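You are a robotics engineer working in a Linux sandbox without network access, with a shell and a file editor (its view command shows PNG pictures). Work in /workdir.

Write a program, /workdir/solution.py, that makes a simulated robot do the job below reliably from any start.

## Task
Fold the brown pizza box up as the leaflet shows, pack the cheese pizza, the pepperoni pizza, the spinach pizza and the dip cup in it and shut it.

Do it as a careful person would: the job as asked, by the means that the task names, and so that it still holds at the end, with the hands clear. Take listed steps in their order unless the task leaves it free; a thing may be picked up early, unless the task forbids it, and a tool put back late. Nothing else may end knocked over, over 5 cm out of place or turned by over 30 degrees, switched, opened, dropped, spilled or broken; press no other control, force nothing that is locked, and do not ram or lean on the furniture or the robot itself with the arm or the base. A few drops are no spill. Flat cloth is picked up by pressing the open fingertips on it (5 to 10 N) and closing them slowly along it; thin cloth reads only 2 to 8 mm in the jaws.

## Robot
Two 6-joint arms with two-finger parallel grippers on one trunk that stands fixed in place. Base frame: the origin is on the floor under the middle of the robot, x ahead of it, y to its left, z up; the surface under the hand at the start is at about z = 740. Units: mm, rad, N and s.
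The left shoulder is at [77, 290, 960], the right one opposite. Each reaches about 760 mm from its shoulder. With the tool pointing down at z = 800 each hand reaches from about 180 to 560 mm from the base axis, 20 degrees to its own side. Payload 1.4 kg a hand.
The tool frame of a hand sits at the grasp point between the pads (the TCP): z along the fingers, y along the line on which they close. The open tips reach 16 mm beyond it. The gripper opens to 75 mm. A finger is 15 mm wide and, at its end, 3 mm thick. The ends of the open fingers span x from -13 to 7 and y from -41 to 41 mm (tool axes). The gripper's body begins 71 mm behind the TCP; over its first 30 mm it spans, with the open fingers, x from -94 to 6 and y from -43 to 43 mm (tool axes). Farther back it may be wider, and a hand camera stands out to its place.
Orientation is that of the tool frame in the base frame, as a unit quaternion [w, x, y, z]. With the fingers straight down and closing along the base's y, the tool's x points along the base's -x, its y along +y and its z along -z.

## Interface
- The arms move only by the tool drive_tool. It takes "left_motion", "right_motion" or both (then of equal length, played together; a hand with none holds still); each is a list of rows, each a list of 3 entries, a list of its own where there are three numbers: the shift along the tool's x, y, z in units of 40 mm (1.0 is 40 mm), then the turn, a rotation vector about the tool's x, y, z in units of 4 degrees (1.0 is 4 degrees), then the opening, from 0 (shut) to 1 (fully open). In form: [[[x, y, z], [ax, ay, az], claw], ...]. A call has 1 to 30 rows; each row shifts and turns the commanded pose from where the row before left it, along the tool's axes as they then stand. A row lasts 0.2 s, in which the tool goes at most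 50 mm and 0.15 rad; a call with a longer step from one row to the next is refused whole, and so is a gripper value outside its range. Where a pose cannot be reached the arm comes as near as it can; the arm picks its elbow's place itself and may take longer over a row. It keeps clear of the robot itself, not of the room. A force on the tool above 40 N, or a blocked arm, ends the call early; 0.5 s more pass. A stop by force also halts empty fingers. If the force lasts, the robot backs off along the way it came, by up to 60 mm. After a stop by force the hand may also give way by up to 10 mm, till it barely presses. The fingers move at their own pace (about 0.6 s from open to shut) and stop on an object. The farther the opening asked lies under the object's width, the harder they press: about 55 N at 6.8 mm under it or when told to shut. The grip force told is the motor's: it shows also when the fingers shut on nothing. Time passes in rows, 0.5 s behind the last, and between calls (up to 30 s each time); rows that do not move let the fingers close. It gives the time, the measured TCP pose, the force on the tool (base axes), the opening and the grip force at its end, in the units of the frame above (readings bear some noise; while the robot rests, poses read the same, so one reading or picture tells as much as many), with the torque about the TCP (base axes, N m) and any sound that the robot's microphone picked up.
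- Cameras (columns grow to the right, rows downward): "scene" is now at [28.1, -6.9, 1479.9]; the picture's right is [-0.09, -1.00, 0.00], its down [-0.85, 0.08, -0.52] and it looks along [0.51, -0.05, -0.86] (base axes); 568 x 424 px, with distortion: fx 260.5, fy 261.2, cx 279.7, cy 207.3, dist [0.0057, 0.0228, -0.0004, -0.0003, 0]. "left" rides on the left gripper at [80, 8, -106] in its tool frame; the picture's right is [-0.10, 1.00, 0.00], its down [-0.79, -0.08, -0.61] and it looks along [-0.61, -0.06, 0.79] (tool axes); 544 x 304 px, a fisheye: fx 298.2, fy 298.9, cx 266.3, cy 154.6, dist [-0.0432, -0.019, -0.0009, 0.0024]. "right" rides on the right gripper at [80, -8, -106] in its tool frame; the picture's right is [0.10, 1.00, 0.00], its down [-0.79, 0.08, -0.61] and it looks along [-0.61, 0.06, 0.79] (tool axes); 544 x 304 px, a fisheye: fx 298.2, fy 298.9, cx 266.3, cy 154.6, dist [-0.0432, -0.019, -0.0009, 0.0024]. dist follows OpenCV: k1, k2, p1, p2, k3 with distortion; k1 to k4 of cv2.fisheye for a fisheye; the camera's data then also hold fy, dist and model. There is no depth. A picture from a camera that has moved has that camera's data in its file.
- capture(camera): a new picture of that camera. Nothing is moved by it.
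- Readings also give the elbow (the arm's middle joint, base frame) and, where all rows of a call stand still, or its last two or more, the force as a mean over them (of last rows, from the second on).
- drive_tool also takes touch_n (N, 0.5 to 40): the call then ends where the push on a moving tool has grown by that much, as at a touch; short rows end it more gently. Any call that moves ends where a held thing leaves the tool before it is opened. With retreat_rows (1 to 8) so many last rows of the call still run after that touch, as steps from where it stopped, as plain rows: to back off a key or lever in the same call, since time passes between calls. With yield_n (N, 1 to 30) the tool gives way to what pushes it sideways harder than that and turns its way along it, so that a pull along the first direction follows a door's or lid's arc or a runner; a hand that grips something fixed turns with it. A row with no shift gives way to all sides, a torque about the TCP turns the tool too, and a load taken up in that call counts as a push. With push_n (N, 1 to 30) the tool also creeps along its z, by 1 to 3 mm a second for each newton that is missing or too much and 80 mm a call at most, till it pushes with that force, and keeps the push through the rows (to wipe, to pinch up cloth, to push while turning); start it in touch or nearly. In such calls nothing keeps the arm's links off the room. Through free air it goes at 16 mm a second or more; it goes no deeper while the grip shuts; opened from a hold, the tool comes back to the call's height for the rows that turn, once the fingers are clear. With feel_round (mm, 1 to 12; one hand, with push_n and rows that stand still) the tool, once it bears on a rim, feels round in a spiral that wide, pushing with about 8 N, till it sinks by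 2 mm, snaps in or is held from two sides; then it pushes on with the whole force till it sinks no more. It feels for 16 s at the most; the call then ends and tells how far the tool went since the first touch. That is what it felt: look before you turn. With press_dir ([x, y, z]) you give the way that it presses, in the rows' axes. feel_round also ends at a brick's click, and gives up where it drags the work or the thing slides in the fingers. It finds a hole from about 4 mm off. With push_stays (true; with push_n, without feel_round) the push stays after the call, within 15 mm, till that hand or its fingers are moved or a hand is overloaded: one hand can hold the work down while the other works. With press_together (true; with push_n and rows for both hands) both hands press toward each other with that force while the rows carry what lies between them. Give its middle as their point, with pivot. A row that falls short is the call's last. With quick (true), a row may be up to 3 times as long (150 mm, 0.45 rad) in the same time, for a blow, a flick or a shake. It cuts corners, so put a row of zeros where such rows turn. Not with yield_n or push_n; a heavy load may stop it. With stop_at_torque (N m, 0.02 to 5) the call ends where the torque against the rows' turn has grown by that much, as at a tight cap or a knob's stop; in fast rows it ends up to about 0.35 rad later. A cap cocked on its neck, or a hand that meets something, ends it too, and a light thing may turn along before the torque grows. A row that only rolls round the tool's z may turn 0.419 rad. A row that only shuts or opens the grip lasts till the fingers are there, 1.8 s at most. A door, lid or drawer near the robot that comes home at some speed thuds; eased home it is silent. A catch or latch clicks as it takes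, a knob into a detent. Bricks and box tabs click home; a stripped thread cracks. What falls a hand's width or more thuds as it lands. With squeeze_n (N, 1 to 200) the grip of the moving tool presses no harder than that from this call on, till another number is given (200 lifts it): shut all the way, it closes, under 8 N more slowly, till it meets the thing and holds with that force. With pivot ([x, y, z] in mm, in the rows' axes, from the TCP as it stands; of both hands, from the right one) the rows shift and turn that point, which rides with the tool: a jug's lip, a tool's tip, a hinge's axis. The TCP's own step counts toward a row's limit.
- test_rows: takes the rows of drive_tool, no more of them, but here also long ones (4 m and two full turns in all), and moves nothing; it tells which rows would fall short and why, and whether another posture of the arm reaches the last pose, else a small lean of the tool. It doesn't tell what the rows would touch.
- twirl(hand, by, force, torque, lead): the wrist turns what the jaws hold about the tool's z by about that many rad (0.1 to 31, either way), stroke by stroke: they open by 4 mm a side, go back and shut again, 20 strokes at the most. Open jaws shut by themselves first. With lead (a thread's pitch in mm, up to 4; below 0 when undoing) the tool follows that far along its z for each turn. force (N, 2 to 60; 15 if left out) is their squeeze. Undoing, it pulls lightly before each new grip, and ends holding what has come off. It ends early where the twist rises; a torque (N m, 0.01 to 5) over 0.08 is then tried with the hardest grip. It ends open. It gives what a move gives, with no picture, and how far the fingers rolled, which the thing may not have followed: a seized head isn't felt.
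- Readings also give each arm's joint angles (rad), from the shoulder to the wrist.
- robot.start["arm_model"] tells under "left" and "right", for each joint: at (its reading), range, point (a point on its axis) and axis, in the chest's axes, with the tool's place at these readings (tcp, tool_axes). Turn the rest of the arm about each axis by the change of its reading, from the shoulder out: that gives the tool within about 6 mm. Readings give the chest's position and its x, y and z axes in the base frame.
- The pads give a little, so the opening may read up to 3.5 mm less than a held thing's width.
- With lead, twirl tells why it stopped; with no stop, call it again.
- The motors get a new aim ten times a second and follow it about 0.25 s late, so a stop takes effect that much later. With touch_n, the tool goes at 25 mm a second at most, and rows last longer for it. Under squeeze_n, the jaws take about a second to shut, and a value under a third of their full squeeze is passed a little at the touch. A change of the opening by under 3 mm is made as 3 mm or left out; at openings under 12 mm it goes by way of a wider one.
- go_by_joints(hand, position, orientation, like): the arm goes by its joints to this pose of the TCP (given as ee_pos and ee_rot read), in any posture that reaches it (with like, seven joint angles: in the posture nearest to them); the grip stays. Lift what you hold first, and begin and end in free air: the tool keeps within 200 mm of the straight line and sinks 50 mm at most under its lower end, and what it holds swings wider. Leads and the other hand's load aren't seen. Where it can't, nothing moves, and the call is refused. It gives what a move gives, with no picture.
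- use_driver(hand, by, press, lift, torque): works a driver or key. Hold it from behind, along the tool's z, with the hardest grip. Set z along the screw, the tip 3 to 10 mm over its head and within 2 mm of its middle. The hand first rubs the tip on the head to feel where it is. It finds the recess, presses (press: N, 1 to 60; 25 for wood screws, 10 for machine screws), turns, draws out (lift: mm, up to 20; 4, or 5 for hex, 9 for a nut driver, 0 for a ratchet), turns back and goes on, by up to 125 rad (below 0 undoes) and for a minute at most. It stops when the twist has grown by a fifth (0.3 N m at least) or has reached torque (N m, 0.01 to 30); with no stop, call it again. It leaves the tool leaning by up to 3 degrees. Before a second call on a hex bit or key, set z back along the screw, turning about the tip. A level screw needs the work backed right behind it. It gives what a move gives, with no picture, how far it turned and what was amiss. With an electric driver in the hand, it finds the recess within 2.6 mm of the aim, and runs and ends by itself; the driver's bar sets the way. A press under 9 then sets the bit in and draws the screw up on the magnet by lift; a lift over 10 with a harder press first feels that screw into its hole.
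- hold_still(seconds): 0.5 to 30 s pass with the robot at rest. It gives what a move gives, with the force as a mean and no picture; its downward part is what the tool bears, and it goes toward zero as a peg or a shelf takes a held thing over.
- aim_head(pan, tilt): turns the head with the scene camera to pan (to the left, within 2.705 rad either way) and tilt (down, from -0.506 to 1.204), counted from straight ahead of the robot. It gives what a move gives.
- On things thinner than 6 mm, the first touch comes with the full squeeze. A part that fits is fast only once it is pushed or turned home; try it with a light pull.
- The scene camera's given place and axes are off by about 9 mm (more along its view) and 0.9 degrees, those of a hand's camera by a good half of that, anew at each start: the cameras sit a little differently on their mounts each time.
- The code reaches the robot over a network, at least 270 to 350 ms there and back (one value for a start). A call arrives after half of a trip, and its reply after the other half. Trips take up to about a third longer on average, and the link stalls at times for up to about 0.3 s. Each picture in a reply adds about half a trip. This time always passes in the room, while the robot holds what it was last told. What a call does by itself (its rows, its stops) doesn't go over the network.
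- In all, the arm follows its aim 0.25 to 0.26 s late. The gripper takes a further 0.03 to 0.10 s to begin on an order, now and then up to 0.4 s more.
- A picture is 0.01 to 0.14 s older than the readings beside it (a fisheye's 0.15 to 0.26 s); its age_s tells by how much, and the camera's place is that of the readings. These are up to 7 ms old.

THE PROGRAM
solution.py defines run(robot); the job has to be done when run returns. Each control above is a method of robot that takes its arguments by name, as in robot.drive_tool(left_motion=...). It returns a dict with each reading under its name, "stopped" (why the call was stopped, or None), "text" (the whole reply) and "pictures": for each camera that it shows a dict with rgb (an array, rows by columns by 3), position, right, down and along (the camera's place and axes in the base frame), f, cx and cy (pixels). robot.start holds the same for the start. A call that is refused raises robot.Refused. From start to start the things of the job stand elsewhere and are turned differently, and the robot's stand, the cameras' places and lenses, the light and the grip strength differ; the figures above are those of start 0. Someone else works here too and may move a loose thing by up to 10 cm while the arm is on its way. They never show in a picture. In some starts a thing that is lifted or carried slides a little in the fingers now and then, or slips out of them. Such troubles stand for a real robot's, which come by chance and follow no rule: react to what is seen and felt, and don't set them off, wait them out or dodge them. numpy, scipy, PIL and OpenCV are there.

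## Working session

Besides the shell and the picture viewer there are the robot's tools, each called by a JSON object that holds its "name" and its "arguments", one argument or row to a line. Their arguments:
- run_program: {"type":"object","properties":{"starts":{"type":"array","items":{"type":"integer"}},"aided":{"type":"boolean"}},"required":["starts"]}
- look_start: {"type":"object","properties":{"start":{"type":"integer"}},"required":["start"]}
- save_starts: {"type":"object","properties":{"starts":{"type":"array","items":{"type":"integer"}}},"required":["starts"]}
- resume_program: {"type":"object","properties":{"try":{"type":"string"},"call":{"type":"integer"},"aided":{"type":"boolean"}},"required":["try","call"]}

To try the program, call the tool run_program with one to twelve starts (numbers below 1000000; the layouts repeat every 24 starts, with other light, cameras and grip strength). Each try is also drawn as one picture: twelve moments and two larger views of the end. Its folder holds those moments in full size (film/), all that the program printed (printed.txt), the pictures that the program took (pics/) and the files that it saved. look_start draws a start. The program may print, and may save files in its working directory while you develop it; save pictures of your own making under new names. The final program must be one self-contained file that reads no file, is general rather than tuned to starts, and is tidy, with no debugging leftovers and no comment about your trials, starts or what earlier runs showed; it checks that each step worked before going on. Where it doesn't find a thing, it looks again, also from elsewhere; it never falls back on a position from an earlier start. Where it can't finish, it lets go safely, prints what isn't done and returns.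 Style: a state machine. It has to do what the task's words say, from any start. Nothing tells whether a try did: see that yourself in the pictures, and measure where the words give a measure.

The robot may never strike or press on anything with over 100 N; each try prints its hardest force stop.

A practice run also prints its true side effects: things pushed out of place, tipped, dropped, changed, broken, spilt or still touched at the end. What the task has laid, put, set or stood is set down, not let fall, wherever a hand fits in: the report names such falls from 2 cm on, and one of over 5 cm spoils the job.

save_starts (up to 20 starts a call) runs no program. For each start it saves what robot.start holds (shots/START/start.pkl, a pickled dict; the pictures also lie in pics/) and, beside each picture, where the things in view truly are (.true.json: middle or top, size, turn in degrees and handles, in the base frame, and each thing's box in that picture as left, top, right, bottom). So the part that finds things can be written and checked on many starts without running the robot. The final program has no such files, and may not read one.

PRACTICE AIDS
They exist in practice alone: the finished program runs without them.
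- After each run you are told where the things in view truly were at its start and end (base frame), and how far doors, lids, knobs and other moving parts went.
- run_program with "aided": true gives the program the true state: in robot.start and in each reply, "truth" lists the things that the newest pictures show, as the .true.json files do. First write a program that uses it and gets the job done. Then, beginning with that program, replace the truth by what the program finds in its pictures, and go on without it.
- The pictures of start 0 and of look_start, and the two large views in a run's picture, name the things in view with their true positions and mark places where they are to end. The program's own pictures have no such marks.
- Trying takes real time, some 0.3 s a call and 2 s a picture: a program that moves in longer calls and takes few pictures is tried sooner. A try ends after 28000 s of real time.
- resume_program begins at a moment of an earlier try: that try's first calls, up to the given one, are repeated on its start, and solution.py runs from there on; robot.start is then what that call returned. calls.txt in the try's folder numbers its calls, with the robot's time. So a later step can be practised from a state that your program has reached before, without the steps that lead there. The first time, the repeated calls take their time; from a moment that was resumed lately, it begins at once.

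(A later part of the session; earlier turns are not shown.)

```bash
cd /workdir; cat src/c_box.py src/d_vision.py
```

```text
# ---------------------------------------------------------------- the box

CARD = 3.


def mirrored(half):
    return half + [(-x, y) for x, y in half[::-1]]


def blank():
    """The panels: parent, a point of the crease, the way out from it, outline. Flat, from the base's middle, y toward the lid."""
    panels = {'base': (None, (0, 0), (0, 1), mirrored([(91.5, -96.6), (91.5, 96.6)])),
              'front wall': ('base', (0, -96.6), (0, -1), mirrored([(93, -144.5), (93, -96.6)])),
              'wall top': ('front wall', (0, -144.5), (0, -1), mirrored([(89, -151.5), (89, -144.5)])),
              'inner wall': ('wall top', (0, -151.5), (0, -1), mirrored([(86.4, -195.7), (89, -151.5)])),
              'back wall': ('base', (0, 96.6), (0, 1), mirrored([(92, 96.6), (92, 144.4)])),
              'lid': ('back wall', (0, 144.4), (0, 1), mirrored([(87, 144.4), (87, 327.7)])),
              'flap': ('lid', (0, 327.7), (0, 1), mirrored([(82.5, 327.7), (70.7, 367)]))}
    for end, sign in (('near ', -1), ('far ', 1)):
        for name, parent, at, out, outline in (
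                ('side', 'base', (91.5, 0), (1, 0), [(91.5, -93), (140, -93), (140, 93), (91.5, 93)]),
                ('front ear', end + 'side', (0, -93), (0, -1), [(94.5, -151.7), (128, -151.7), (138, -131), (138, -93), (94.5, -93)]),
                ('back ear', end + 'side', (0, 93), (0, 1), [(94.5, 93), (138, 93), (138, 130), (128, 148), (94.5, 148)]),
                ('tab', 'inner wall', (0, -195.7), (0, -1), [(34, -198.7), (66, -198.7), (68, -195.7), (32, -195.7)]),
                ('wing', 'lid', (87, 0), (1, 0), [(87, 150), (97, 152), (108, 161), (119, 177), (127.7, 198), (127.7, 304.5), (87, 321.3)])):
            panels[end + name] = (parent, (sign * at[0], at[1]), (sign * out[0], out[1]), [(sign * x, y) for x, y in outline[::sign]])
    return {name: (parent, V(*at, 0), V(*out, 0), V(*outline)) for name, (parent, at, out, outline) in panels.items()}


PANELS = blank()
NAMES = list(PANELS)


def within(name, flat):
    """Which of the flat points lie on that panel."""
    corners = PANELS[name][3]
    sides = np.roll(corners, -1, 0) - corners
    return ((flat[:, None, 1] - corners[:, 1]) * sides[:, 0] - (flat[:, None, 0] - corners[:, 0]) * sides[:, 1] > 0).all(1)


def borders(pitch=4.):
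    """Points along the panels' borders: panel, place, direction, outward normal, and whether it is a cut edge."""
    rows = []
    for i, name in enumerate(NAMES):
        corners = PANELS[name][3]
        for a, b in zip(corners, np.roll(corners, -1, 0)):
            t, n = unit(b - a), int(norm(b - a) / pitch)
            rows += [(i, *(a + (b - a) * (k + .5) / n), 0, *t, 0, t[1], -t[0], 0) for k in range(n)]
    rows = np.array(rows)
    cut = ~np.any([within(name, rows[:, 1:4] + .3 * rows[:, 7:]) for name in NAMES], 0)
    return rows[:, 0].astype(int), rows[:, 1:4], rows[:, 4:7], rows[:, 7:], cut


class Box:
    """Where the box's base lies and how far each crease is folded. Its x points away from the robot, its y to the lid."""
    OWNER, POINT, ALONG, OUT, CUT = borders()

    def __init__(self, x, y, yaw, lid_side, angles=None):
        self.centre, self.yaw, self.lid_side = V(x, y, TABLE), yaw, lid_side
        self.angles = dict(angles or dict.fromkeys(NAMES, 0.))

    def moved(self, x, y, yaw):
        return Box(x, y, yaw, self.lid_side, self.angles)

    def folded(self, angles):
        return Box(*self.centre[:2], self.yaw, self.lid_side, {**self.angles, **angles})

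    @property
    def axes(self):
        return rot(Z, self.yaw) * [1, self.lid_side, 1]

    def at(self, x, y, z=0.):
        return self.centre + self.axes @ V(x, y, z)

    def frames(self):
        """For each panel the axes and origin that take it from the flat blank to its place."""
        frames = {None: (self.axes, self.centre + Z * CARD / 2)}
        for name, (parent, at, out, _) in PANELS.items():
            (R, origin), fold = frames[parent], rot(np.cross(out, Z), self.angles[name])
            frames[name] = (R @ fold, origin + R @ (at - fold @ at))
        return [frames[name] for name in NAMES]

    def place(self, name, flat):
        """Where a point of a panel is; flat z counts from the card's middle toward the box's inside."""
        R, origin = self.frames()[NAMES.index(name)]
        return origin + R @ flat

    def ways(self, name):
        """A panel's way out from its crease, and its normal toward the box's inside."""
        R = self.frames()[NAMES.index(name)][0]
        return R @ PANELS[name][2], R[:, 2]

    def rim(self):
        """The border points in place, with their direction, outward normal and their panel's normal."""
        R, origin = (np.array(part)[self.OWNER] for part in zip(*self.frames()))
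        return apply(R, self.POINT) + origin, apply(R, self.ALONG), apply(R, self.OUT), R[:, :, 2]

    def balls(self):
        """Small balls all over the panels that stand up."""
        points = [self.rim()[0][::2]]
        for (R, origin), (*_, corners) in zip(self.frames(), PANELS.values()):
            grid = np.stack(np.meshgrid(*(np.arange(a + 12, b, 24) for a, b in zip(corners.min(0), corners.max(0)))), -1)
            points.append(origin + grid.reshape(-1, 2) @ R[:, :2].T)
        points = np.concatenate(points)
        return np.r_[[self.centre], points[points[:, 2] > TABLE + 5]], 2.

    def hits(self, eye, points):
        """For each point and panel, the share of the way from the eye to the point at which that ray meets the panel."""
        share = np.full((len(points), len(NAMES)), np.inf)
        for i, (R, origin) in enumerate(self.frames()):
            start, ray = (eye - origin) @ R, (points - eye) @ R
            k = -start[2] / np.where(abs(ray[:, 2]) < 1e-6, 1e-6, ray[:, 2])
            met = within(NAMES[i], start + ray * k[:, None]) & (k > 0)
            share[met, i] = k[met]
        return share


# ---------------------------------------------------------------- pictures

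def sample(image, uv):
    uv = np.asarray(uv, np.float32)
    return cv2.remap(image, uv[..., 0], uv[..., 1], cv2.INTER_LINEAR, borderMode=cv2.BORDER_REPLICATE)


class View:
    """A picture with its camera's place and lens."""

    def __init__(self, picture):
        self.rgb = picture['rgb']
        self.p = V(*picture['position'])
        self.R = Rotation.from_matrix(np.c_[picture['right'], picture['down'], picture['along']]).as_matrix()
        self.f, self.c = V(picture['f'], picture.get('fy', picture['f'])), V(picture['cx'], picture['cy'])
        self.dist, self.fisheye = V(*picture.get('dist', [0] * 5)), picture.get('model') == 'fisheye'
        rgb = cv2.GaussianBlur(self.rgb.astype(np.float32), (0, 0), .7) + 6
        self.light = np.log(rgb.mean(2))
        self.brown = np.log(rgb[..., 0] / rgb[..., 1])
        black = ((rgb.max(2) < 81) & (np.ptp(rgb, axis=2) < 14)).astype(np.uint8)
        self.hidden = cv2.dilate(cv2.morphologyEx(black, cv2.MORPH_OPEN, np.ones((4, 4))), np.ones((7, 7))).astype(np.float32)

    def pixels(self, points):
        """Pixels of points given in the camera's axes."""
        k, xy = self.dist, points[..., :2]
        if self.fisheye:
            r = norm(xy) + 1e-9
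            angle = np.minimum(np.arctan2(r, points[..., 2]), 1.45)
            return xy * (angle * np.polyval([*k[3::-1], 1], angle ** 2) / r)[..., None] * self.f + self.c
        xy = xy / np.maximum(points[..., 2:], 1e-3)
        r2 = (xy ** 2).sum(-1)[..., None]
        slant = 2 * xy * (xy @ k[3:1:-1])[..., None] + r2 * k[3:1:-1]
        return (xy * np.polyval([k[4], k[1], k[0], 1], r2) + slant) * self.f + self.c

    def project(self, points):
        return self.pixels((points - self.p) @ self.R)

    def rays(self, uv):
        K = V([self.f[0], 0, self.c[0]], [0, self.f[1], self.c[1]], [0, 0, 1])
        undo = cv2.fisheye.undistortPoints if self.fisheye else cv2.undistortPoints
        xy = undo(np.asarray(uv, float).reshape(-1, 1, 2), K, self.dist[:4] if self.fisheye else self.dist)[:, 0]
        return unit(np.c_[xy, np.ones(len(xy))]) @ self.R.T

    def shows(self, points, margin=4):
        uv = self.project(points)
        ahead = unit(points - self.p) @ self.R[:, 2] > .3
        return ahead & (uv > margin).all(-1) & (uv < V(*self.rgb.shape[1::-1]) - 1 - margin).all(-1)

    def outline(self, box):
        """The box's cut edges in view: their indices, which face bounds each, pixels, outward normals in the picture,
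        and whether card lies behind them."""
        index = np.flatnonzero(box.CUT)
        point, along, out, normal = (part[index] for part in box.rim())
        ray = unit(point - self.p)
        away = unit(np.cross(along, ray))
        away *= np.sign((away * out).sum(1))[:, None]
        face = np.sign((away * normal).sum(1)) * CARD / 2
        point = point + normal * face[:, None]
        uv = self.project(point)
        across = unit(self.project(point + along) - uv)[:, ::-1] * [1, -1]
        across *= np.sign((across * (self.project(point + away) - uv)).sum(1))[:, None]
        before, behind = box.hits(self.p, point), box.hits(self.p, point + 5 * away)
        own = np.arange(len(index)), box.OWNER[index]
        before[own] = behind[own] = np.inf
        seen = (before.min(1) > .985) & self.shows(point) & (abs((along * ray).sum(1)) < .95) & (sample(self.hidden, uv[None])[0] == 0)
        return index[seen], face[seen], uv[seen], across[seen], np.isfinite(behind).any(1)[seen]

    def steps(self, uv, across, reach):
        """How far along each normal the step from card to table lies, and whether there is one."""
        offsets = np.arange(-reach - 2, reach + 2.1, .5)
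        line = uv[:, None] + across[:, None] * offsets[:, None]
        brown, offsets = sample(self.brown, line), offsets[4:-4]
        step = (brown[:, :-8] - brown[:, 8:]) * (sample(self.hidden, line[:, 4:-4]) == 0) * (brown[:, :-8] > 0)
        best = (step * (1 - .3 * (offsets / reach) ** 2)).argmax(1)
        top = step[np.arange(len(best)), best]
        weight = np.maximum(step - .6 * top[:, None], 0) * (abs(offsets - offsets[best][:, None]) < 3)
        return (weight * offsets).sum(1) / (weight.sum(1) + 1e-9), (top > .2) & (best > 0) & (best < len(offsets) - 1)

    def register(self, box, doubt, free=(), skip=(), reaches=(32, 20, 12, 7, 4, 3)):
        """Moves the camera, within the covariance doubt (mm, degrees), and the free creases till the box's outline lies on the
        picture's. Gives the share of the outline that does, the camera's move and the doubt that is left."""
        p0, R0, move = self.p, self.R, np.zeros(6)
        prior = np.diag(np.r_[np.zeros(6), [1 / 10 ** 2] * len(free)])
        prior[:6, :6] = np.linalg.inv(doubt)
        for reach in reaches:
            index, face, uv, across, backed = self.outline(box)
            keep = ~backed & ~np.isin(box.OWNER[index], [NAMES.index(name) for name in skip])
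            if keep.sum() < 20:
                return 0., move, doubt
            index, face, uv, across = index[keep], face[keep], uv[keep], across[keep]
            offset, found = self.steps(uv, across, reach)
            goal = uv + across * offset[:, None]

            def points(box):
                point, _, _, normal = box.rim()
                return point[index] + normal[index] * face[:, None]

            def miss(point, p, R):
                return ((self.pixels((point - p) @ R) - goal) * across).sum(1)

            for scale in np.maximum(reach * V(.6, .3, .2, .12), .5):
                point = points(box)
                error = miss(point, self.p, self.R)
                J = np.c_[(*(miss(point, self.p + axis, self.R) - error for axis in np.eye(3)),
                           *(10 * (miss(point, self.p, rot(axis, .1) @ self.R) - error) for axis in np.eye(3)),
                           *(5 * (miss(points(box.folded({name: box.angles[name] + .2})), self.p, self.R) - error) for name in free))]
                weight = found / (1 + (error / scale) ** 2) ** 2 / (4 * scale ** 2)
                known = J.T @ (J * weight[:, None]) + prior
                change = -np.linalg.solve(known, J.T @ (weight * error) + prior[:, :6] @ move)
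                move = move + change[:6]
                self.p, self.R = p0 + move[:3], rotmat(np.radians(move[3:])) @ R0
                for name, turn in zip(free, change[6:]):
                    box.angles[name] += turn
        return (found & (abs(error) < 1.2)).mean(), move, np.linalg.inv(known)[:6, :6]

    def camera_shift(self, p, R):
        """How far (tool axes) a hand's camera sits from its given place, from the open fingers' tips in its picture."""
        tips, seen = p + V([6, -39.5, 16], [6, 39.5, 16]) @ R.T, []
        for u, v in self.project(tips).round().astype(int):
            crop = cv2.resize(self.rgb[v - 22:v + 30, u - 26:u + 26].max(2), None, fx=4, fy=4, interpolation=cv2.INTER_CUBIC)
            finger, ground = np.percentile(crop[-40:], 8), np.percentile(crop[:100], 30)
            if ground - finger < 35:
                return None
            _, label, stats, _ = cv2.connectedComponentsWithStats((crop < .55 * finger + .45 * ground).astype(np.uint8))
            rows, columns = np.nonzero(label == 1 + stats[1:, cv2.CC_STAT_AREA].argmax())
            apex = columns[rows < rows.min() + 10]
            if rows.min() < 8 or np.ptp(apex) > 44:
                return None
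            seen.append((u - 26.5 + (apex.mean() + .5) / 4, v - 22.5 + rows.min() / 4))
        across = [np.eye(3) - np.outer(ray, ray) for ray in self.rays(seen)]
        return R.T @ (np.linalg.solve(sum(across), sum(A @ tip for A, tip in zip(across, tips))) - self.p)


class Plan:
    """The table from above, as a picture shows it."""
    CELL = 4.
    CORNER = V(100, -860)
    GRID = np.stack(np.meshgrid(np.arange(100, 1000, CELL), np.arange(-860, 860, CELL), [TABLE], indexing='ij'), -1)[:, :, 0]

    def __init__(self, view):
        self.view = view
        uv = view.project(self.GRID)
        self.rgb = sample(view.rgb, uv).astype(np.float32) + 6
        red, green, blue = np.moveaxis(np.log(self.rgb), -1, 0)
        self.green = (green - red > .12) & (green - blue > .05)
        self.card = (red - green > .06) & (red - blue > .3)

    def cells(self, points):
        """Row and column of points, with fractions."""
        return (points[..., :2] - self.CORNER) / self.CELL

    def shadow(self, box):
        """The cells that the box covers in the picture."""
        mask, eye = np.zeros(self.green.shape, np.uint8), self.view.p
        for (R, origin), (*_, corners) in zip(box.frames(), PANELS.values()):
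            ray = origin + corners @ R[:, :2].T - eye
            ground = eye + ray * (TABLE - eye[2]) / ray[:, 2:]
            cv2.fillPoly(mask, [(self.cells(ground)[:, ::-1] * 8).round().astype(np.int32)], 1, shift=3)
        return mask

    def search(self, boxes, span):
        """Of these boxes, each shifted by up to span, the one that best fits the card on the table."""
        evidence, n, best = self.card.astype(np.float32) - self.green, int(span / self.CELL), (-np.inf, None)
        for box in boxes:
            inside = self.shadow(box)
            pattern = (inside - 1.5 * (cv2.dilate(inside, np.ones((9, 9))) - inside)).astype(np.float32)
            x, y, w, h = cv2.boundingRect((pattern != 0).astype(np.uint8))
            score = cv2.matchTemplate(np.pad(evidence, n)[y:y + h + 2 * n, x:x + w + 2 * n], pattern[y:y + h, x:x + w], cv2.TM_CCORR)
            shift = (V(*np.unravel_index(score.argmax(), score.shape)) - n) * self.CELL
            best = max(best, (score.max(), box.moved(*(box.centre[:2] + shift), box.yaw)), key=lambda pair: pair[0])
        return best[1]

    def table_edge(self):
        """The x of the table top's near edge."""
        bright = self.rgb[..., 1] > .7 * np.percentile(self.rgb[..., 1][self.green], 30)
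        top = cv2.morphologyEx((self.green & bright).astype(np.uint8), cv2.MORPH_OPEN, np.ones((3, 9)))[:, abs(self.GRID[0, :, 1]) < 520]
        return self.CORNER[0] + (np.percentile(top.argmax(0)[top.any(0)], 30) - .5) * self.CELL

    def leaflet_edge(self):
        """The least x of the leaflet's foot."""
        white = (np.ptp(self.rgb, axis=2) < .3 * self.rgb.max(2)) & ~self.green & (self.GRID[..., 0] > 540) & (abs(self.GRID[..., 1]) < 300)
        white &= self.rgb[..., 1] > np.median(self.rgb[..., 1][self.green])
        white = cv2.morphologyEx(white.astype(np.uint8), cv2.MORPH_OPEN, np.ones((3, 3)))
        _, _, stats, _ = cv2.connectedComponentsWithStats(white)
        rows = stats[1:, cv2.CC_STAT_TOP][stats[1:, cv2.CC_STAT_AREA] > 400]
        return self.CORNER[0] + self.CELL * rows.min(initial=len(white))

    def room(self, box, edge):
        """For each cell, the distance to the nearest thing on the table other than the box."""
        things = ~self.green & (cv2.dilate(self.shadow(box), np.ones((5, 5))) == 0) & (self.GRID[..., 0] > edge + 12)
        things = cv2.morphologyEx(things.astype(np.uint8), cv2.MORPH_OPEN, np.ones((4, 4)))
        return cv2.distanceTransform(1 - things, cv2.DIST_L2, 5) * self.CELL
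```

```bash
cd /workdir; cat src/e_rig.py dev/hook.py dev/b.sh dev/off.py
```

```text
# ---------------------------------------------------------------- the robot

@dataclass(frozen=True)
class Aim:
    """Where a point of the tool is truly to be, how the tool is to stand, its opening and the force that the point is to exert."""
    point: np.ndarray
    R: np.ndarray
    grip: float = 0.
    tip: np.ndarray = field(default_factory=TIPS.copy)
    force: np.ndarray = field(default_factory=V(0, 0, 0).copy)

    def but(self, **changes):
        return replace(self, **changes)

    def shifted(self, by, **changes):
        return replace(self, point=self.point + by, **changes)

    def by_tip(self, tip):
        """The same pose, told by another point of the tool."""
        return replace(self, point=self.point + self.R @ (tip - self.tip), tip=tip)

    def towards(self, other, share):
        mix = lambda a, b: a + (b - a) * share
        return Aim(mix(self.point, other.point), rotmat(rotvec(other.R @ self.R.T) * share) @ self.R, mix(self.grip, other.grip),
                   mix(self.tip, other.tip), mix(self.force, other.force))


class Hand:
    """One arm with what is known of its errors: joints (6, degrees), place (3) and the camera's turn on its mount (3)."""

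    def __init__(self, name, start):
        self.name = name
        self.arm = Arm(1 if name == 'left' else -1)
        self.errors = np.zeros(12)
        self.read(start)
        view, (p, R) = View(start['pictures'][name]), self.arm.pose(self.q)
        self.mount = R.T @ (view.p - p), R.T @ view.R
        self.shift = np.zeros(3)
        self.sent, self.aim = self.q, self.now(grip=1.)

    def read(self, reply):
        if self.name + '_ee_pos' in reply:
            R = Rotation.from_quat(np.roll(reply[self.name + '_ee_rot'], -1)).as_matrix()
            self.q = self.arm.joints(V(*reply[self.name + '_ee_pos']), R)
            self.force, self.width = V(*reply[self.name + '_force']), reply[self.name + '_width']

    def true_pose(self, q):
        p, R = self.arm.pose(q + np.radians(self.errors[:6]))
        return p + self.errors[6:9], R

    def now(self, tip=TIPS, grip=None):
        """Where the hand truly is."""
        p, R = self.true_pose(self.q)
        return Aim(p + R @ tip, R, self.aim.grip if grip is None else grip, tip)

    def joints(self, point, R, tip):
        """The readings at which the tool truly stands so."""
        return self.arm.joints(point - R @ tip - self.errors[6:9], R) - np.radians(self.errors[:6])

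    def command(self, aim):
        """The joints to ask for: beyond the aim by as much as they give way under its force."""
        q = self.joints(aim.point, aim.R, aim.tip)
        return q + aim.force @ self.arm.jacobian(q, aim.point)[:3] / 1000 / STIFFNESS

    def load(self):
        """The force that the steered point exerts, from how far the joints give way."""
        friction = V(.5, 1.5, 1.2, .14, .12, .07)
        levers = self.arm.jacobian(self.q, self.now(self.aim.tip).point)[:3].T / 1000
        return np.linalg.lstsq(levers / friction[:, None], STIFFNESS * (self.sent - self.q) / friction, rcond=None)[0]

    def balls(self, q, grip, table):
        """The balls of GUARD, where the robot takes them to be, or those of HULL, where they truly are."""
        if table is GUARD:
            return self.arm.balls(q, grip, table)
        centres, radii = self.arm.balls(q + np.radians(self.errors[:6]), grip, table)
        return centres + self.errors[6:9], radii

    def sweep(self, aims):
        """What the robot keeps clear for this hand through these aims."""
        balls = [self.balls(q, aim.grip, GUARD) for aim in aims for q in (self.command(aim), self.joints(aim.point, aim.R, aim.tip))]
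        return np.array([centres for centres, _ in balls]), balls[0][1]

    def place_camera(self, view):
        """Sets a view of this hand where its camera truly is; gives how it depends on the errors."""
        R = view.R @ self.mount[1].T
        q = self.arm.joints(view.p - R @ self.mount[0], R)
        p, R = self.true_pose(q)
        R = R @ rotmat(np.radians(self.errors[9:]))
        view.p, view.R = p + R @ (self.mount[0] + self.shift), R @ self.mount[1]
        by_joints = self.arm.jacobian(q, view.p) * np.repeat([np.pi / 180, 1], 3)[:, None]
        return np.c_[by_joints, np.eye(6, 3), np.r_[np.radians(np.cross(R.T, view.p - p).T), R]]


class Rig:
    """Moves the hands and takes pictures. Each picture of the box refines, in one Kalman filter, the errors of both arms (12 each),
    those of the scene camera (6) and the box's place (3)."""

    def __init__(self, robot):
        self.robot = robot
        self.hands = [Hand(name, robot.start) for name in HANDS]
        self.scene_errors = np.zeros(6)
        self.doubt = np.diag(np.r_[np.tile([.7, 1, 1.2, 2.5, 2.5, 2.5, 7, 6, 4, .4, .4, .4], 2), 7, 7, 10, .6, .6, .6, 0, 0, 0] ** 2)
        self.box = None
        self.table_edge, self.leaflet_edge = 200., 600.

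    def other(self, hand):
        return self.hands[1 - self.hands.index(hand)]

    def note(self, reply):
        for hand in self.hands:
            hand.read(reply)
        return reply

    # Motion

    def play(self, paths, still=0, **options):
        """Plays equally long lists of (joints, opening), one for each hand that moves."""
        rows = {hand: [] for hand in paths}
        for step in zip(*paths.values()):
            if min(slack(q) for q, _ in step) < -21:
                raise Trouble('a pose is out of reach')
        for step in zip(*paths.values()):
            ends = [hand.arm.pose(np.array([hand.sent, q])) for hand, (q, _) in zip(paths, step)]
            n = int(max(max(norm(p[1] - p[0]) / 45, norm(rotvec(R[0].T @ R[1])) / .14) for p, R in ends)) + 1
            for hand, (q, grip) in zip(paths, step):
                p, R = hand.arm.pose(np.linspace(hand.sent, q, n + 1))
                rows[hand] += [[(R[k].T @ (p[k + 1] - p[k]) / 40).tolist(), (np.degrees(rotvec(R[k].T @ R[k + 1])) / 4).tolist(),
                                float(np.clip(grip, 0, 1))] for k in range(n)]
                hand.sent = q
        rows = {hand.name + '_motion': part + [[[0, 0, 0], [0, 0, 0], part[-1][2]]] * still for hand, part in rows.items()}
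        for first in range(0, max(map(len, rows.values())), 30):
            reply = self.note(self.robot.drive_tool(**{key: part[first:first + 30] for key, part in rows.items()}, **options))
            if reply['stopped'] or 'short' in reply['text']:
                for hand in paths:
                    hand.sent, hand.aim = hand.q, hand.now(grip=hand.width / 75)
                raise Trouble(f'a move ended early: {reply["stopped"] or reply["text"]}')

    def follow(self, plans, speed=20., still=1, **options):
        """Takes each hand along straight lines through its aims; speed is in mm a row."""
        paths, last = {hand: [] for hand in plans}, {hand: hand.aim.by_tip(aims[0].tip) for hand, aims in plans.items()}
        for step in zip(*plans.values()):
            n = int(max(max(norm(b.point - a.point) / speed, norm(rotvec(a.R.T @ b.R)) / .12, norm(b.force - a.force) / 4)
                        for a, b in zip(last.values(), step)) - 1e-6) + 1
            for hand, goal in zip(plans, step):
                aims = [last[hand].towards(goal, (k + 1) / n) for k in range(n)]
                paths[hand] += [(hand.command(aim), aim.grip) for aim in aims]
                last[hand] = goal
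        self.play(paths, still, **options)
        for hand, aim in last.items():
            hand.aim = aim

    def move(self, hand, *aims, **options):
        self.follow({hand: aims}, **options)

    def wait(self, seconds):
        self.note(self.robot.hold_still(seconds=seconds))

    def clearance(self, hand, q, grip, box=None):
        """The least gap of the hand, but for its fingertips, to the robot's body, the table, the leaflet and the box."""
        centres, radii = hull = hand.balls(q, grip, HULL)
        x, height = centres[..., 0], centres[..., 2] - TABLE
        leaflet = np.maximum(self.leaflet_edge + .2 * height - x, height - 300)
        gaps = np.minimum(body_gap(hand.balls(q, grip, GUARD)) - 8, (np.minimum(height, leaflet) - radii).min(-1))
        if box is not None:
            gaps = np.minimum(gaps, gap(hull, box.balls()))
        return np.where(slack(q) > 1, gaps, -999)

    def rise(self, hand, aim, height):
        """Joints on the way from an aim up to that height of the fingertips, drawing in where reach ends."""
        climb = max(height - aim.by_tip(TIPS).point[2], 0)
        inward, way, drawn = unit((hand.arm.base - aim.point) * [1, 1, 0]), [], 0
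        for up in np.linspace(0, climb, int(climb / 25) + 2):
            while slack(q := hand.joints(aim.point + up * Z + drawn * inward, aim.R, aim.tip)) < 1 and drawn < min(up, 120):
                drawn += 3
            way.append(q)
        return way

    def route(self, hand, goal):
        """The joints of a way through free air to the goal, the index at which the opening changes, and its least gap."""
        top = TABLE + 60 if self.box is None else np.clip(self.box.rim()[0][:, 2].max() + 30, TABLE + 50, TABLE + 130)
        other, best = self.other(hand), (None, 0, -np.inf)
        for height in top + V(0, 50, 100, 160):
            up, down = self.rise(hand, hand.aim, height), self.rise(hand, goal, height)
            across = np.linspace(up[-1], down[-1], 16)
            if not np.isfinite(across).all():
                continue
            least = min(self.clearance(hand, across, goal.grip, self.box).min(),
                        gap(hand.balls(np.r_[up, across, down], goal.grip, GUARD), other.balls(other.sent, other.aim.grip, GUARD)).min() - 8)
            if least > best[2] + 1:
                best = np.r_[up, across[1:-1], down[::-1]], len(up), least
            if least > 8:
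                break
        return best

    def travel(self, hand, goal, **options):
        """Goes up, across and down to the goal, gently at both ends."""
        way, turn, least = self.route(hand, goal)
        if least < -8:
            raise Trouble(f'no free way for the {hand.name} hand')
        p, R = hand.arm.pose(way)
        lengths = np.maximum(norm(np.diff(p, axis=0)) / 40, norm(rotvec(R[1:] @ R[:-1].transpose(0, 2, 1))) / .13)
        marks = np.r_[0, np.cumsum(lengths + 1e-6)]
        n = int(marks[-1]) + 4
        steps = np.minimum(np.minimum(np.arange(1, n + 1) / 2, np.arange(n, 0, -1) / 4), 1)
        path = [(V(*(np.interp(at, marks, joint) for joint in way.T)), hand.aim.grip if at < marks[turn - 1] - 1e-3 else goal.grip)
                for at in np.cumsum(steps) / steps.sum() * marks[-1]]
        self.play({hand: path}, still=2, **options)
        hand.aim = goal

    def park(self, hand, afresh=False):
        """Takes a hand out to its side; afresh also makes the robot's command and this one agree again."""
        goal = Aim(V(300, 550 * hand.arm.side, 940), frame(-Z, -X), 1.)
        if norm(hand.aim.point - goal.point) > 1:
            self.travel(hand, goal)
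        if afresh:
            hand.sent = hand.command(goal)
            p, R = hand.arm.pose(hand.sent)
            self.note(self.robot.go_by_joints(hand=hand.name, position=p.tolist(), orientation=np.roll(Rotation.from_matrix(R).as_quat(), 1).tolist()))

    # Pictures

    def view(self, hand=None):
        """A new picture from a hand, or from the scene camera, with how its place depends on the filter's state."""
        name = hand.name if hand else 'scene'
        view = View(self.note(self.robot.capture(camera=name))['pictures'][name])
        view.depends = np.zeros((6, len(self.doubt)))
        if hand:
            first = 12 * self.hands.index(hand)
            view.given = view.p, view.R
            view.depends[:, first:first + 12] = hand.place_camera(view)
        else:
            view.p, view.R = view.p + self.scene_errors[:3], rotmat(np.radians(self.scene_errors[3:])) @ view.R
            view.depends[:, 24:30] = np.eye(6)
        view.noise = np.diag(np.repeat([1.2, .3] if hand else [3, .3], 3) ** 2)
        return view

    def unsettle(self, mm, degrees):
        """Notes that the box may have moved by about so much."""
        self.doubt[30:, 30:] += np.diag(V(mm, mm, degrees) ** 2)

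    def fit(self, view, free=(), skip=(), least=.6):
        """Refines the state, and the free creases, by a view of the box. Tells whether the box is there as thought."""
        H = view.depends.copy()
        H[:3, 30:] = -np.c_[X, Y, np.radians(np.cross(Z, view.p - self.box.centre))]
        H[5, 32] = -1
        expected, box, place = H @ self.doubt @ H.T + view.noise, self.box.folded({}), (view.p, view.R)
        far = 2.5 * view.f[0] * (np.sqrt(expected[0, 0] + expected[1, 1]) / (view.p[2] - TABLE) + np.radians(np.sqrt(expected[5, 5])) / 2)
        share, move, left = view.register(box, expected, free, skip, [r for r in (48, 32, 20, 12, 7, 4, 3) if r <= max(far, 7)])
        view.share = share
        if share < least:
            view.p, view.R = place
            return False
        gain = self.doubt @ H.T @ np.linalg.inv(expected)
        change = gain @ move
        self.doubt = self.doubt - gain @ (expected - left) @ gain.T
        for hand, part in zip(self.hands, (change[:12], change[12:24])):
            hand.errors = hand.errors + part
        self.scene_errors = self.scene_errors + change[24:30]
        self.box = box.moved(*(box.centre[:2] + change[30:32]), box.yaw + change[32])
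        turn = rot(Z, change[32])
        view.p, view.R = self.box.centre + turn @ (view.p - box.centre), turn @ view.R
        return True


# ---- development only
import pickle, base64, sys, traceback
np.set_printoptions(precision=1, suppress=True, linewidth=200)
TRUE = {}
def true_name(n, side):
    n = n[16:].replace('lid wing', 'wing').replace('lid flap', 'flap')
    for a, b in (('left ', 'near '), ('right ', 'far '))  if side > 0 else (('left ', 'far '), ('right ', 'near ')):
        if n.startswith(a): return b + n[len(a):]
    return n
class Spy:
    def __init__(s, robot, n): s.r = robot; s.start = robot.start; s.n = n; s.Refused = robot.Refused; s.last = robot.start; s.take(robot.start); s.log = open('detail.txt', 'a')
    def take(s, r):
        for t in r.get('truth', []): TRUE[t['name']] = dict(t, call=s.n)
    def __getattr__(s, name):
        def call(**kw):
            r = getattr(s.r, name)(**kw); s.n += 1; s.take(r); s.last = r; s.clock = r.get('clock', getattr(s, '_c', 0)); s._c = s.clock
            return r
        if name.startswith('_'): raise AttributeError(name)
        return call
def true_angles(job, fresh=True):
    return {true_name(n, job.rig.box.lid_side): t['now'] for n, t in TRUE.items() if 'now' in t and (not fresh or t['call'] == job.rig.robot.n)}
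def true_pose(job):
    t = TRUE['brown pizza box']; return V(*t['centre'][:2], t['yaw'] if job.rig.box.lid_side > 0 else t['yaw'] % 360 - 180)
JOB = None
def say(*a): print(f'#{JOB.rig.robot.n}', *a)
def tell(hand, tag=''):
    b = JOB.rig.box; now = hand.now(hand.aim.tip)
    say(tag, hand.name[0], 'tip', (now.point - b.centre) @ b.axes, 'off', (now.point - hand.aim.point) @ b.axes, 'load', hand.load() @ b.axes, 'F', hand.force, 'w', hand.width)
def show(tag=''):
    if TRUE: say(tag, 'TRUE', true_pose(JOB), TRUE['brown pizza box']['tilt'], {k: round(v) for k, v in true_angles(JOB).items() if abs(v) > 1.5})
_view = Rig.view
def view_hook(self, hand=None):
    v = _view(self, hand)
    if JOB.rig.box is not None:
        pickle.dump(dict(p=v.p, R=v.R, depends=v.depends, noise=v.noise, doubt=self.doubt, box=self.box.__dict__, true=true_angles(JOB, False) if TRUE else None, fresh=true_angles(JOB) if TRUE else None,
                         pose=true_pose(JOB) if TRUE else None, rgb=v.rgb, f=v.f, c=v.c, dist=v.dist, fisheye=v.fisheye), open(f'view{self.robot.n:04d}.pkl', 'wb'))
    return v
Rig.view = view_hook
class Pk(pickle.Pickler):
    def persistent_id(s, o): return 'robot' if isinstance(o, Spy) else ('cls', o.__name__) if isinstance(o, type) and globals().get(o.__name__) is o and o.__name__ != 'Rotation' else None
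def run(robot):
    global JOB
    import io
    if RESUME:
        class Un(pickle.Unpickler):
            def persistent_load(s, k): return spy if k == 'robot' else globals()[k[1]]
        spy = Spy(robot, RESUME[0]); JOB, state, old = Un(io.BytesIO(base64.b64decode(RESUME[1]))).load(); TRUE.update({k: v for k, v in old.items() if k not in TRUE}); state = FIRST or state
    else:
        spy = Spy(robot, 0); JOB = Job(spy); state = 'survey'
    while state and state != LAST:
        try: state = JOB.step(state)
        except Exception: traceback.print_exc(limit=-3, file=sys.stdout); return
        Pk(open(f'ck{spy.n:04d}.pkl', 'wb')).dump((JOB, state, TRUE)); say(f'== next {state} t={spy.clock}')
#!/bin/bash
# b.sh [stop-before-state] [run-dir call [first-state]]
cd /workdir; cat src/[a-z]_*.py dev/hook.py > solution.py
python3 - "$@" >> solution.py <<'P'
import sys,base64,glob
a=sys.argv[1:]+['']*4
print(f'LAST = {a[0]!r}; FIRST = {a[3]!r}')
if a[1]: print(f'RESUME = ({int(a[2])}, {base64.b64encode(open(glob.glob(f"/workdir/runs/{a[1]}*/ck{int(a[2]):04d}.pkl")[0],"rb").read())!r})')
else: print('RESUME = None')
P
python3 -c "compile(open('/workdir/solution.py').read(),'s','exec')"
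import json, glob, pickle, time, os
from PIL import Image
for f in sorted(glob.glob('/workdir/src/[a-z]_*.py')): exec(open(f).read())
np.set_printoptions(precision=1, suppress=True, linewidth=200)
def loadpic(f):
    d=json.load(open(f.replace('.png','.json'))); d['rgb']=np.array(Image.open(f).convert('RGB')); return d
def start(s): return pickle.load(open(f'/workdir/shots/{s}/start.pkl','rb'))
def truth(s):
    th={}
    for c in ['scene','left','right']:
        for t in json.load(open(f'/workdir/shots/{s}/pics/000_{c}.true.json'))['things']: th[t['name']]=t
    return th
def truebox(t):
    y=t['yaw']; return Box(*t['centre'][:2],y,1) if abs(y)<90 else Box(*t['centre'][:2],y%360-180,-1)
def draw(v,box,sc=2):
    im=cv2.resize(v.rgb,None,fx=sc,fy=sc,interpolation=cv2.INTER_CUBIC); idx,face,uv,n,backed=v.outline(box)
    for p,k in zip(uv,backed): cv2.circle(im,(int((p[0]+.5)*sc),int((p[1]+.5)*sc)),1,(0,255,255) if k else (255,0,255),-1)
    return im
def tile(ims,cols,f='/tmp/m.png'):
    ims=list(ims); h=max(i.shape[0] for i in ims); w=max(i.shape[1] for i in ims); W=np.zeros((h*((len(ims)+cols-1)//cols),w*cols,3),np.uint8)
    for k,i in enumerate(ims): W[k//cols*h:k//cols*h+i.shape[0],k%cols*w:k%cols*w+i.shape[1]]=i
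    Image.fromarray(W).save(f)
```

```bash
cd /workdir; cat dev/e8.py dev/e10.py; cat dev/base.py | head -120; ls start0/pics; cat shots/4/pics/000_scene.true.json | head -c 3500
```

```text
def run(robot):
    b = Bot(robot); b.verbose = False; L, Rt = Hand(b, 'left'), Hand(b, 'right')
    t = [t for t in robot.start['truth'] if t['name'] == 'brown pizza box'][0]; c = V(*t['centre'][:2], 740); B = rot(Z, t['yaw'])
    W = lambda x, y, z: c + B @ V(x, y, z); d = B @ X
    Rl = B @ rot(X, -40) @ rot(Y, 10) @ rot(Z, -30) @ DOWN
    Rt.tip = V(4, 37.5, 16); Rr = plumb(-Z, -B @ Y, Rt.tip)
    Rr = rot(Z, np.degrees(np.arctan2(np.cross(-Rr[:, 1], d)[2], -Rr[:, 1] @ d))) @ Rr
    print(Rt.give(W(-140, 50, 0), Rr) * 10, Rr * 10)
    Rt.fly(W(-148, 50, 40), Rr, 1.)
    L.fly(W(20, 50, 50), Rl, 0.)
    P = L.land(W(20, 50, 22), Rl); L.tell('land'); L.path([(P + 8 * Z, Rl, -Z * k - d * k / 5) for k in (8, 16, 26)]); L.tell('hold')
    P = W(-148, 50, 14)
    for k in range(20):
        P = P - 1.5 * Z; Rt.path([(P, Rr)])
        if b.F('right')[2] > 4.5: break
    Rt.tell(); b.snap('right')
    for k in range(5):
        E = P + d * min(k + 1, 2) * 4; Rt.path([(E, Rr, d * (3 * k + j)) for j in (1, 2, 3)]); Rt.tell(f'push {k}')
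    b.snap('right')
    for ths in ((5, 10), (15, 20), (25, 30), (35, 40, 45)):
        pts = []
        for th in ths:
            a = np.radians(th); u = d * np.cos(a) - Z * np.sin(a); n = d * np.sin(a) + Z * np.cos(a); pts.append((E + 48 * (d - u), Rr, u * 15 + n * 7))
        Rt.path(pts, still=0); Rt.tell(f'lift {th}'); b.snap('right')
    Rt.path([(E + 48 * (d - u) - d * k + Z * 0, Rr) for k in (0, 20, 40)]); b.snap('right'); L.tell()
def run(robot):
    b = Bot(robot); b.verbose = False; L, Rt = Hand(b, 'left'), Hand(b, 'right'); b.grip['right'] = .6
    c = V(426, -139, 740); B = rot(Z, 5)
    W = lambda x, y, z: c + B @ V(x, y, z); d = B @ X
    def at(th, r, off=0, y=-20): return W(-91.5, y, 1.5) + B @ rot(Y, th) @ V(-r, 0, -off)
    p, R = Rt.at(); Rt.path([(p - R[:, 2] * 70, R)])
    Rr = plumb(-Z, -B @ Y); Rt.path([(W(-80, -20, 80), Rr)], g=0)
    Rl = B @ rot(X, -40) @ rot(Y, 0) @ rot(Z, -30) @ DOWN
    L.fly(W(30, 60, 60), Rl, 0.); P = L.land(W(30, 60, 22), Rl); L.path([(P + 8 * Z, Rl, -Z * k - d * k / 8) for k in (8, 16, 26)]); L.tell('hold')
    for th in (35, 15, 0):
        Rt.path([(W(-85, -20, 70), Rr), (at(65, 38, -12), Rr)] + [(at(a, 38, -4), Rr, B @ rot(Y, a) @ Z * -(65 - a) * .2) for a in np.linspace(60, th, 8)]); Rt.tell(); b.snap('right')
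        Rt.path([(at(a, 38, -4), Rr) for a in np.linspace(th, 85, 8)] + [(W(-85, -20, 70), Rr)]); print('free', end=' '); b.snap('right')
    Rt.path([(W(-150, -20, 70), Rr), (W(-150, -20, 15), Rr), (at(40, 38, 15), Rr)])
    last = 45
    for th in (120, 150, 180):
        Rt.path([(at(a, 36, 4), Rr, B @ rot(Y, a) @ Z * (a * .08)) for a in np.arange(last, th + 1, 5)], still=3); Rt.tell(); b.snap('right'); last = 75
        Rt.path([(at(a, 36, 4), Rr) for a in np.linspace(th, 60, 12)]); print('free', end=' '); b.snap('right')
import json, glob
from PIL import Image
for f in ['bot.py','kin.py','cam.py']: exec(open('/workdir/dev/'+f).read())
def loadpic(f):
    d=json.load(open(f.replace('.png','.json'))); d['rgb']=np.array(Image.open(f).convert('RGB')); return d
def start(s): return pickle.load(open(f'/workdir/shots/{s}/start.pkl','rb'))
def truth(s):
    th={}
    for c in ['scene','left','right']:
        for t in json.load(open(f'/workdir/shots/{s}/pics/000_{c}.true.json'))['things']: th[t['name']]=t
    return th
exec(open('/workdir/dev/box.py').read())
def draw(cam,box,sc=2,view=None):
    im=cv2.resize(cam.rgb,None,fx=sc,fy=sc,interpolation=cv2.INTER_CUBIC); idx,face,uv,n,seen,backed=box.outline(cam,box.frames())
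    for p,k in zip(uv[seen],backed[seen]): cv2.circle(im,(int((p[0]+.5)*sc),int((p[1]+.5)*sc)),1,(0,255,255) if k else (255,0,255),-1)
    return im
def tile(ims,cols,f='/tmp/m.png'):
    ims=list(ims); h=max(i.shape[0] for i in ims); w=max(i.shape[1] for i in ims); W=np.zeros((h*((len(ims)+cols-1)//cols),w*cols,3),np.uint8)
    for k,i in enumerate(ims): W[k//cols*h:k//cols*h+i.shape[0],k%cols*w:k%cols*w+i.shape[1]]=i
    Image.fromarray(W).save(f)
000_left.json
000_left.png
000_right.json
000_right.png
000_scene.json
000_scene.png
{"time_s": 0.0, "things": [{"name": "brown pizza box", "centre": [466.0, -72.0, 741.0], "size": [183.0, 193.0, 3.0], "yaw": 5.0, "tilt": 0, "foot_top_z": [740.0, 743.0], "box": [272, 183, 340, 237]}, {"name": "cheese pizza", "centre": [469.0, 381.0, 760.0], "size": [55.0, 55.0, 17.0], "yaw": -53.0, "tilt": 0, "foot_top_z": [752.0, 769.0], "box": [151, 193, 169, 210]}, {"name": "brown pizza box inside", "top": [466.0, -70.0, 743.0], "size": [156.0, 156.0], "yaw": 5.0}, {"name": "pepperoni pizza", "centre": [594.0, -483.0, 760.0], "size": [55.0, 55.0, 17.0], "yaw": 113.0, "tilt": 0, "foot_top_z": [752.0, 769.0], "box": [419, 166, 437, 182]}, {"name": "spinach pizza", "centre": [548.0, 441.0, 760.0], "size": [55.0, 55.0, 17.0], "yaw": 27.0, "tilt": 0, "foot_top_z": [752.0, 769.0], "box": [138, 174, 157, 189]}, {"name": "dip cup", "centre": [498.0, -454.0, 762.0], "size": [46.0, 46.0, 20.0], "yaw": 73.0, "tilt": 0, "foot_top_z": [752.0, 772.0], "box": [419, 190, 435, 205]}, {"name": "brown pizza box left front ear", "centre": [362.0, -204.0, 741.0], "handles": [[374.0, -226.0, 741.0]], "moves": "turns", "axis": [-1.0, -0.09, 0.0], "pivot": [359.0, -175.0, 741.0], "now": -0.0, "shut_open": [90.0, 0.0], "box": [339, 232, 361, 247]}, {"name": "brown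 pizza box left side", "centre": [351.0, -82.0, 741.0], "moves": "turns", "axis": [-0.09, 1.0, 0.0], "pivot": [375.0, -80.0, 741.0], "now": 0.0, "shut_open": [90.0, 0.0], "box": [276, 232, 342, 251]}, {"name": "brown pizza box front wall", "centre": [477.0, -192.0, 741.0], "moves": "turns", "axis": [-1.0, -0.09, 0.0], "pivot": [475.0, -168.0, 741.0], "now": -0.0, "shut_open": [90.0, 0.0], "box": [329, 182, 356, 233]}, {"name": "brown pizza box wall top", "centre": [479.0, -219.0, 741.0], "moves": "turns", "axis": [-1.0, -0.09, 0.0], "pivot": [479.0, -216.0, 741.0], "now": -0.0, "shut_open": [90.0, 0.0], "box": [346, 183, 358, 230]}, {"name": "brown pizza box inner wall", "centre": [482.0, -246.0, 741.0], "handles": [[483.0, -261.0, 741.0]], "moves": "turns", "axis": [-1.0, -0.09, 0.0], "pivot": [480.0, -222.0, 741.0], "now": 0.0, "shut_open": [90.0, 0.0], "box": [347, 183, 373, 230]}, {"name": "brown pizza box left back ear", "centre": [340.0, 37.0, 741.0], "handles": [[347.0, 59.0, 741.0]], "moves": "turns", "axis": [1.0, 0.09, 0.0], "pivot": [341.0, 10.0, 741.0], "now": 0.0, "shut_open": [90.0, 0.0], "box": [259, 238, 278, 252]}, {"name": "brown pizza box right front ear", "centre": [592.0, -183.0, 741.0], "handles": [[590.0, -206.0, 741.0]], "moves": "turns", "axis": [-1.0, -0.09, 0.0], "pivot": [590.0, -154.0, 741.0], "now": -0.0, "shut_open": [90.0, 0.0], "box": [327, 171, 347, 183]}, {"name": "brown pizza box back wall", "centre": [454.0, 49.0, 741.0], "moves": "turns", "axis": [1.0, 0.09, 0.0], "pivot": [457.0, 25.0, 741.0], "now": -0.0, "shut_open": [90.0, 0.0], "box": [258, 186, 276, 238]}, {"name": "brown pizza box right side", "centre": [581.0, -61.0, 741.0], "moves": "turns", "axis": [0.09, -1.0, 0.0], "pivot": [557.0, -63.0, 741.0], "now": 0.0, "shut_open":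 [90.0, 0.0], "box": [272, 171, 329, 186]}, {"name": "brown pizza box lid flap", "centre": [433.0, 274.0, 741.0], "handles": [[432.0, 286.0, 741.0]], "moves": "turns", "axis": [1.0, 0.09, 0.0], "pivot": [435.0, 255.0, 741.0], "now": 0.0, "shut_open": [90.0, 0.0], "box": [185, 193, 202, 239]}]}
```

View /workdir/start0/pics/000_scene.png

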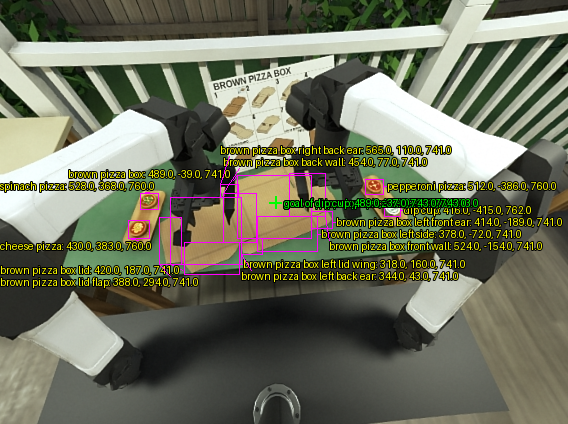

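```bash
cd /workdir; ls runs pics | head -80; ls /tmp/*.png 2>/dev/null | head -30; ls runs/003*/pics runs/004*/pics runs/001*/pics runs/002*/pics 2>/dev/null | head -60
```

```text
pics:

runs:
003_start4
004_start12
005_start12
006_start2
007_start2
008_start8
009_start4
010_start4
011_start4
012_start5
013_start5
014_start12
015_start4
016_start4
017_start4
018_start4
019_start4
020_start4
021_start4
022_start4
023_start4
024_start4
025_start4
026_start4
027_start4
028_start4
029_start0
029_start4
/tmp/a.png
/tmp/all0.png
/tmp/all1.png
/tmp/m.png
runs/003_start4/pics:
000_left.json
000_left.png
000_right.json
000_right.png
000_scene.json
000_scene.png
002_scene.json
002_scene.png
004_right.json
004_right.png
007_right.json
007_right.png
009_right.json
009_right.png
011_right.json
011_right.png
015_left.json
015_left.png
018_left.json
018_left.png
019_right.json
019_right.png
020_scene.json
020_scene.png

runs/004_start12/pics:
000_left.json
000_left.png
000_right.json
000_right.png
000_scene.json
000_scene.png
005_left.json
005_left.png
008_left.json
008_left.png
010_left.json
010_left.png
013_left.json
013_left.png
016_scene.json
016_scene.png
018_scene.json
018_scene.png
021_scene.json
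021_scene.png
023_scene.json
023_scene.png
```

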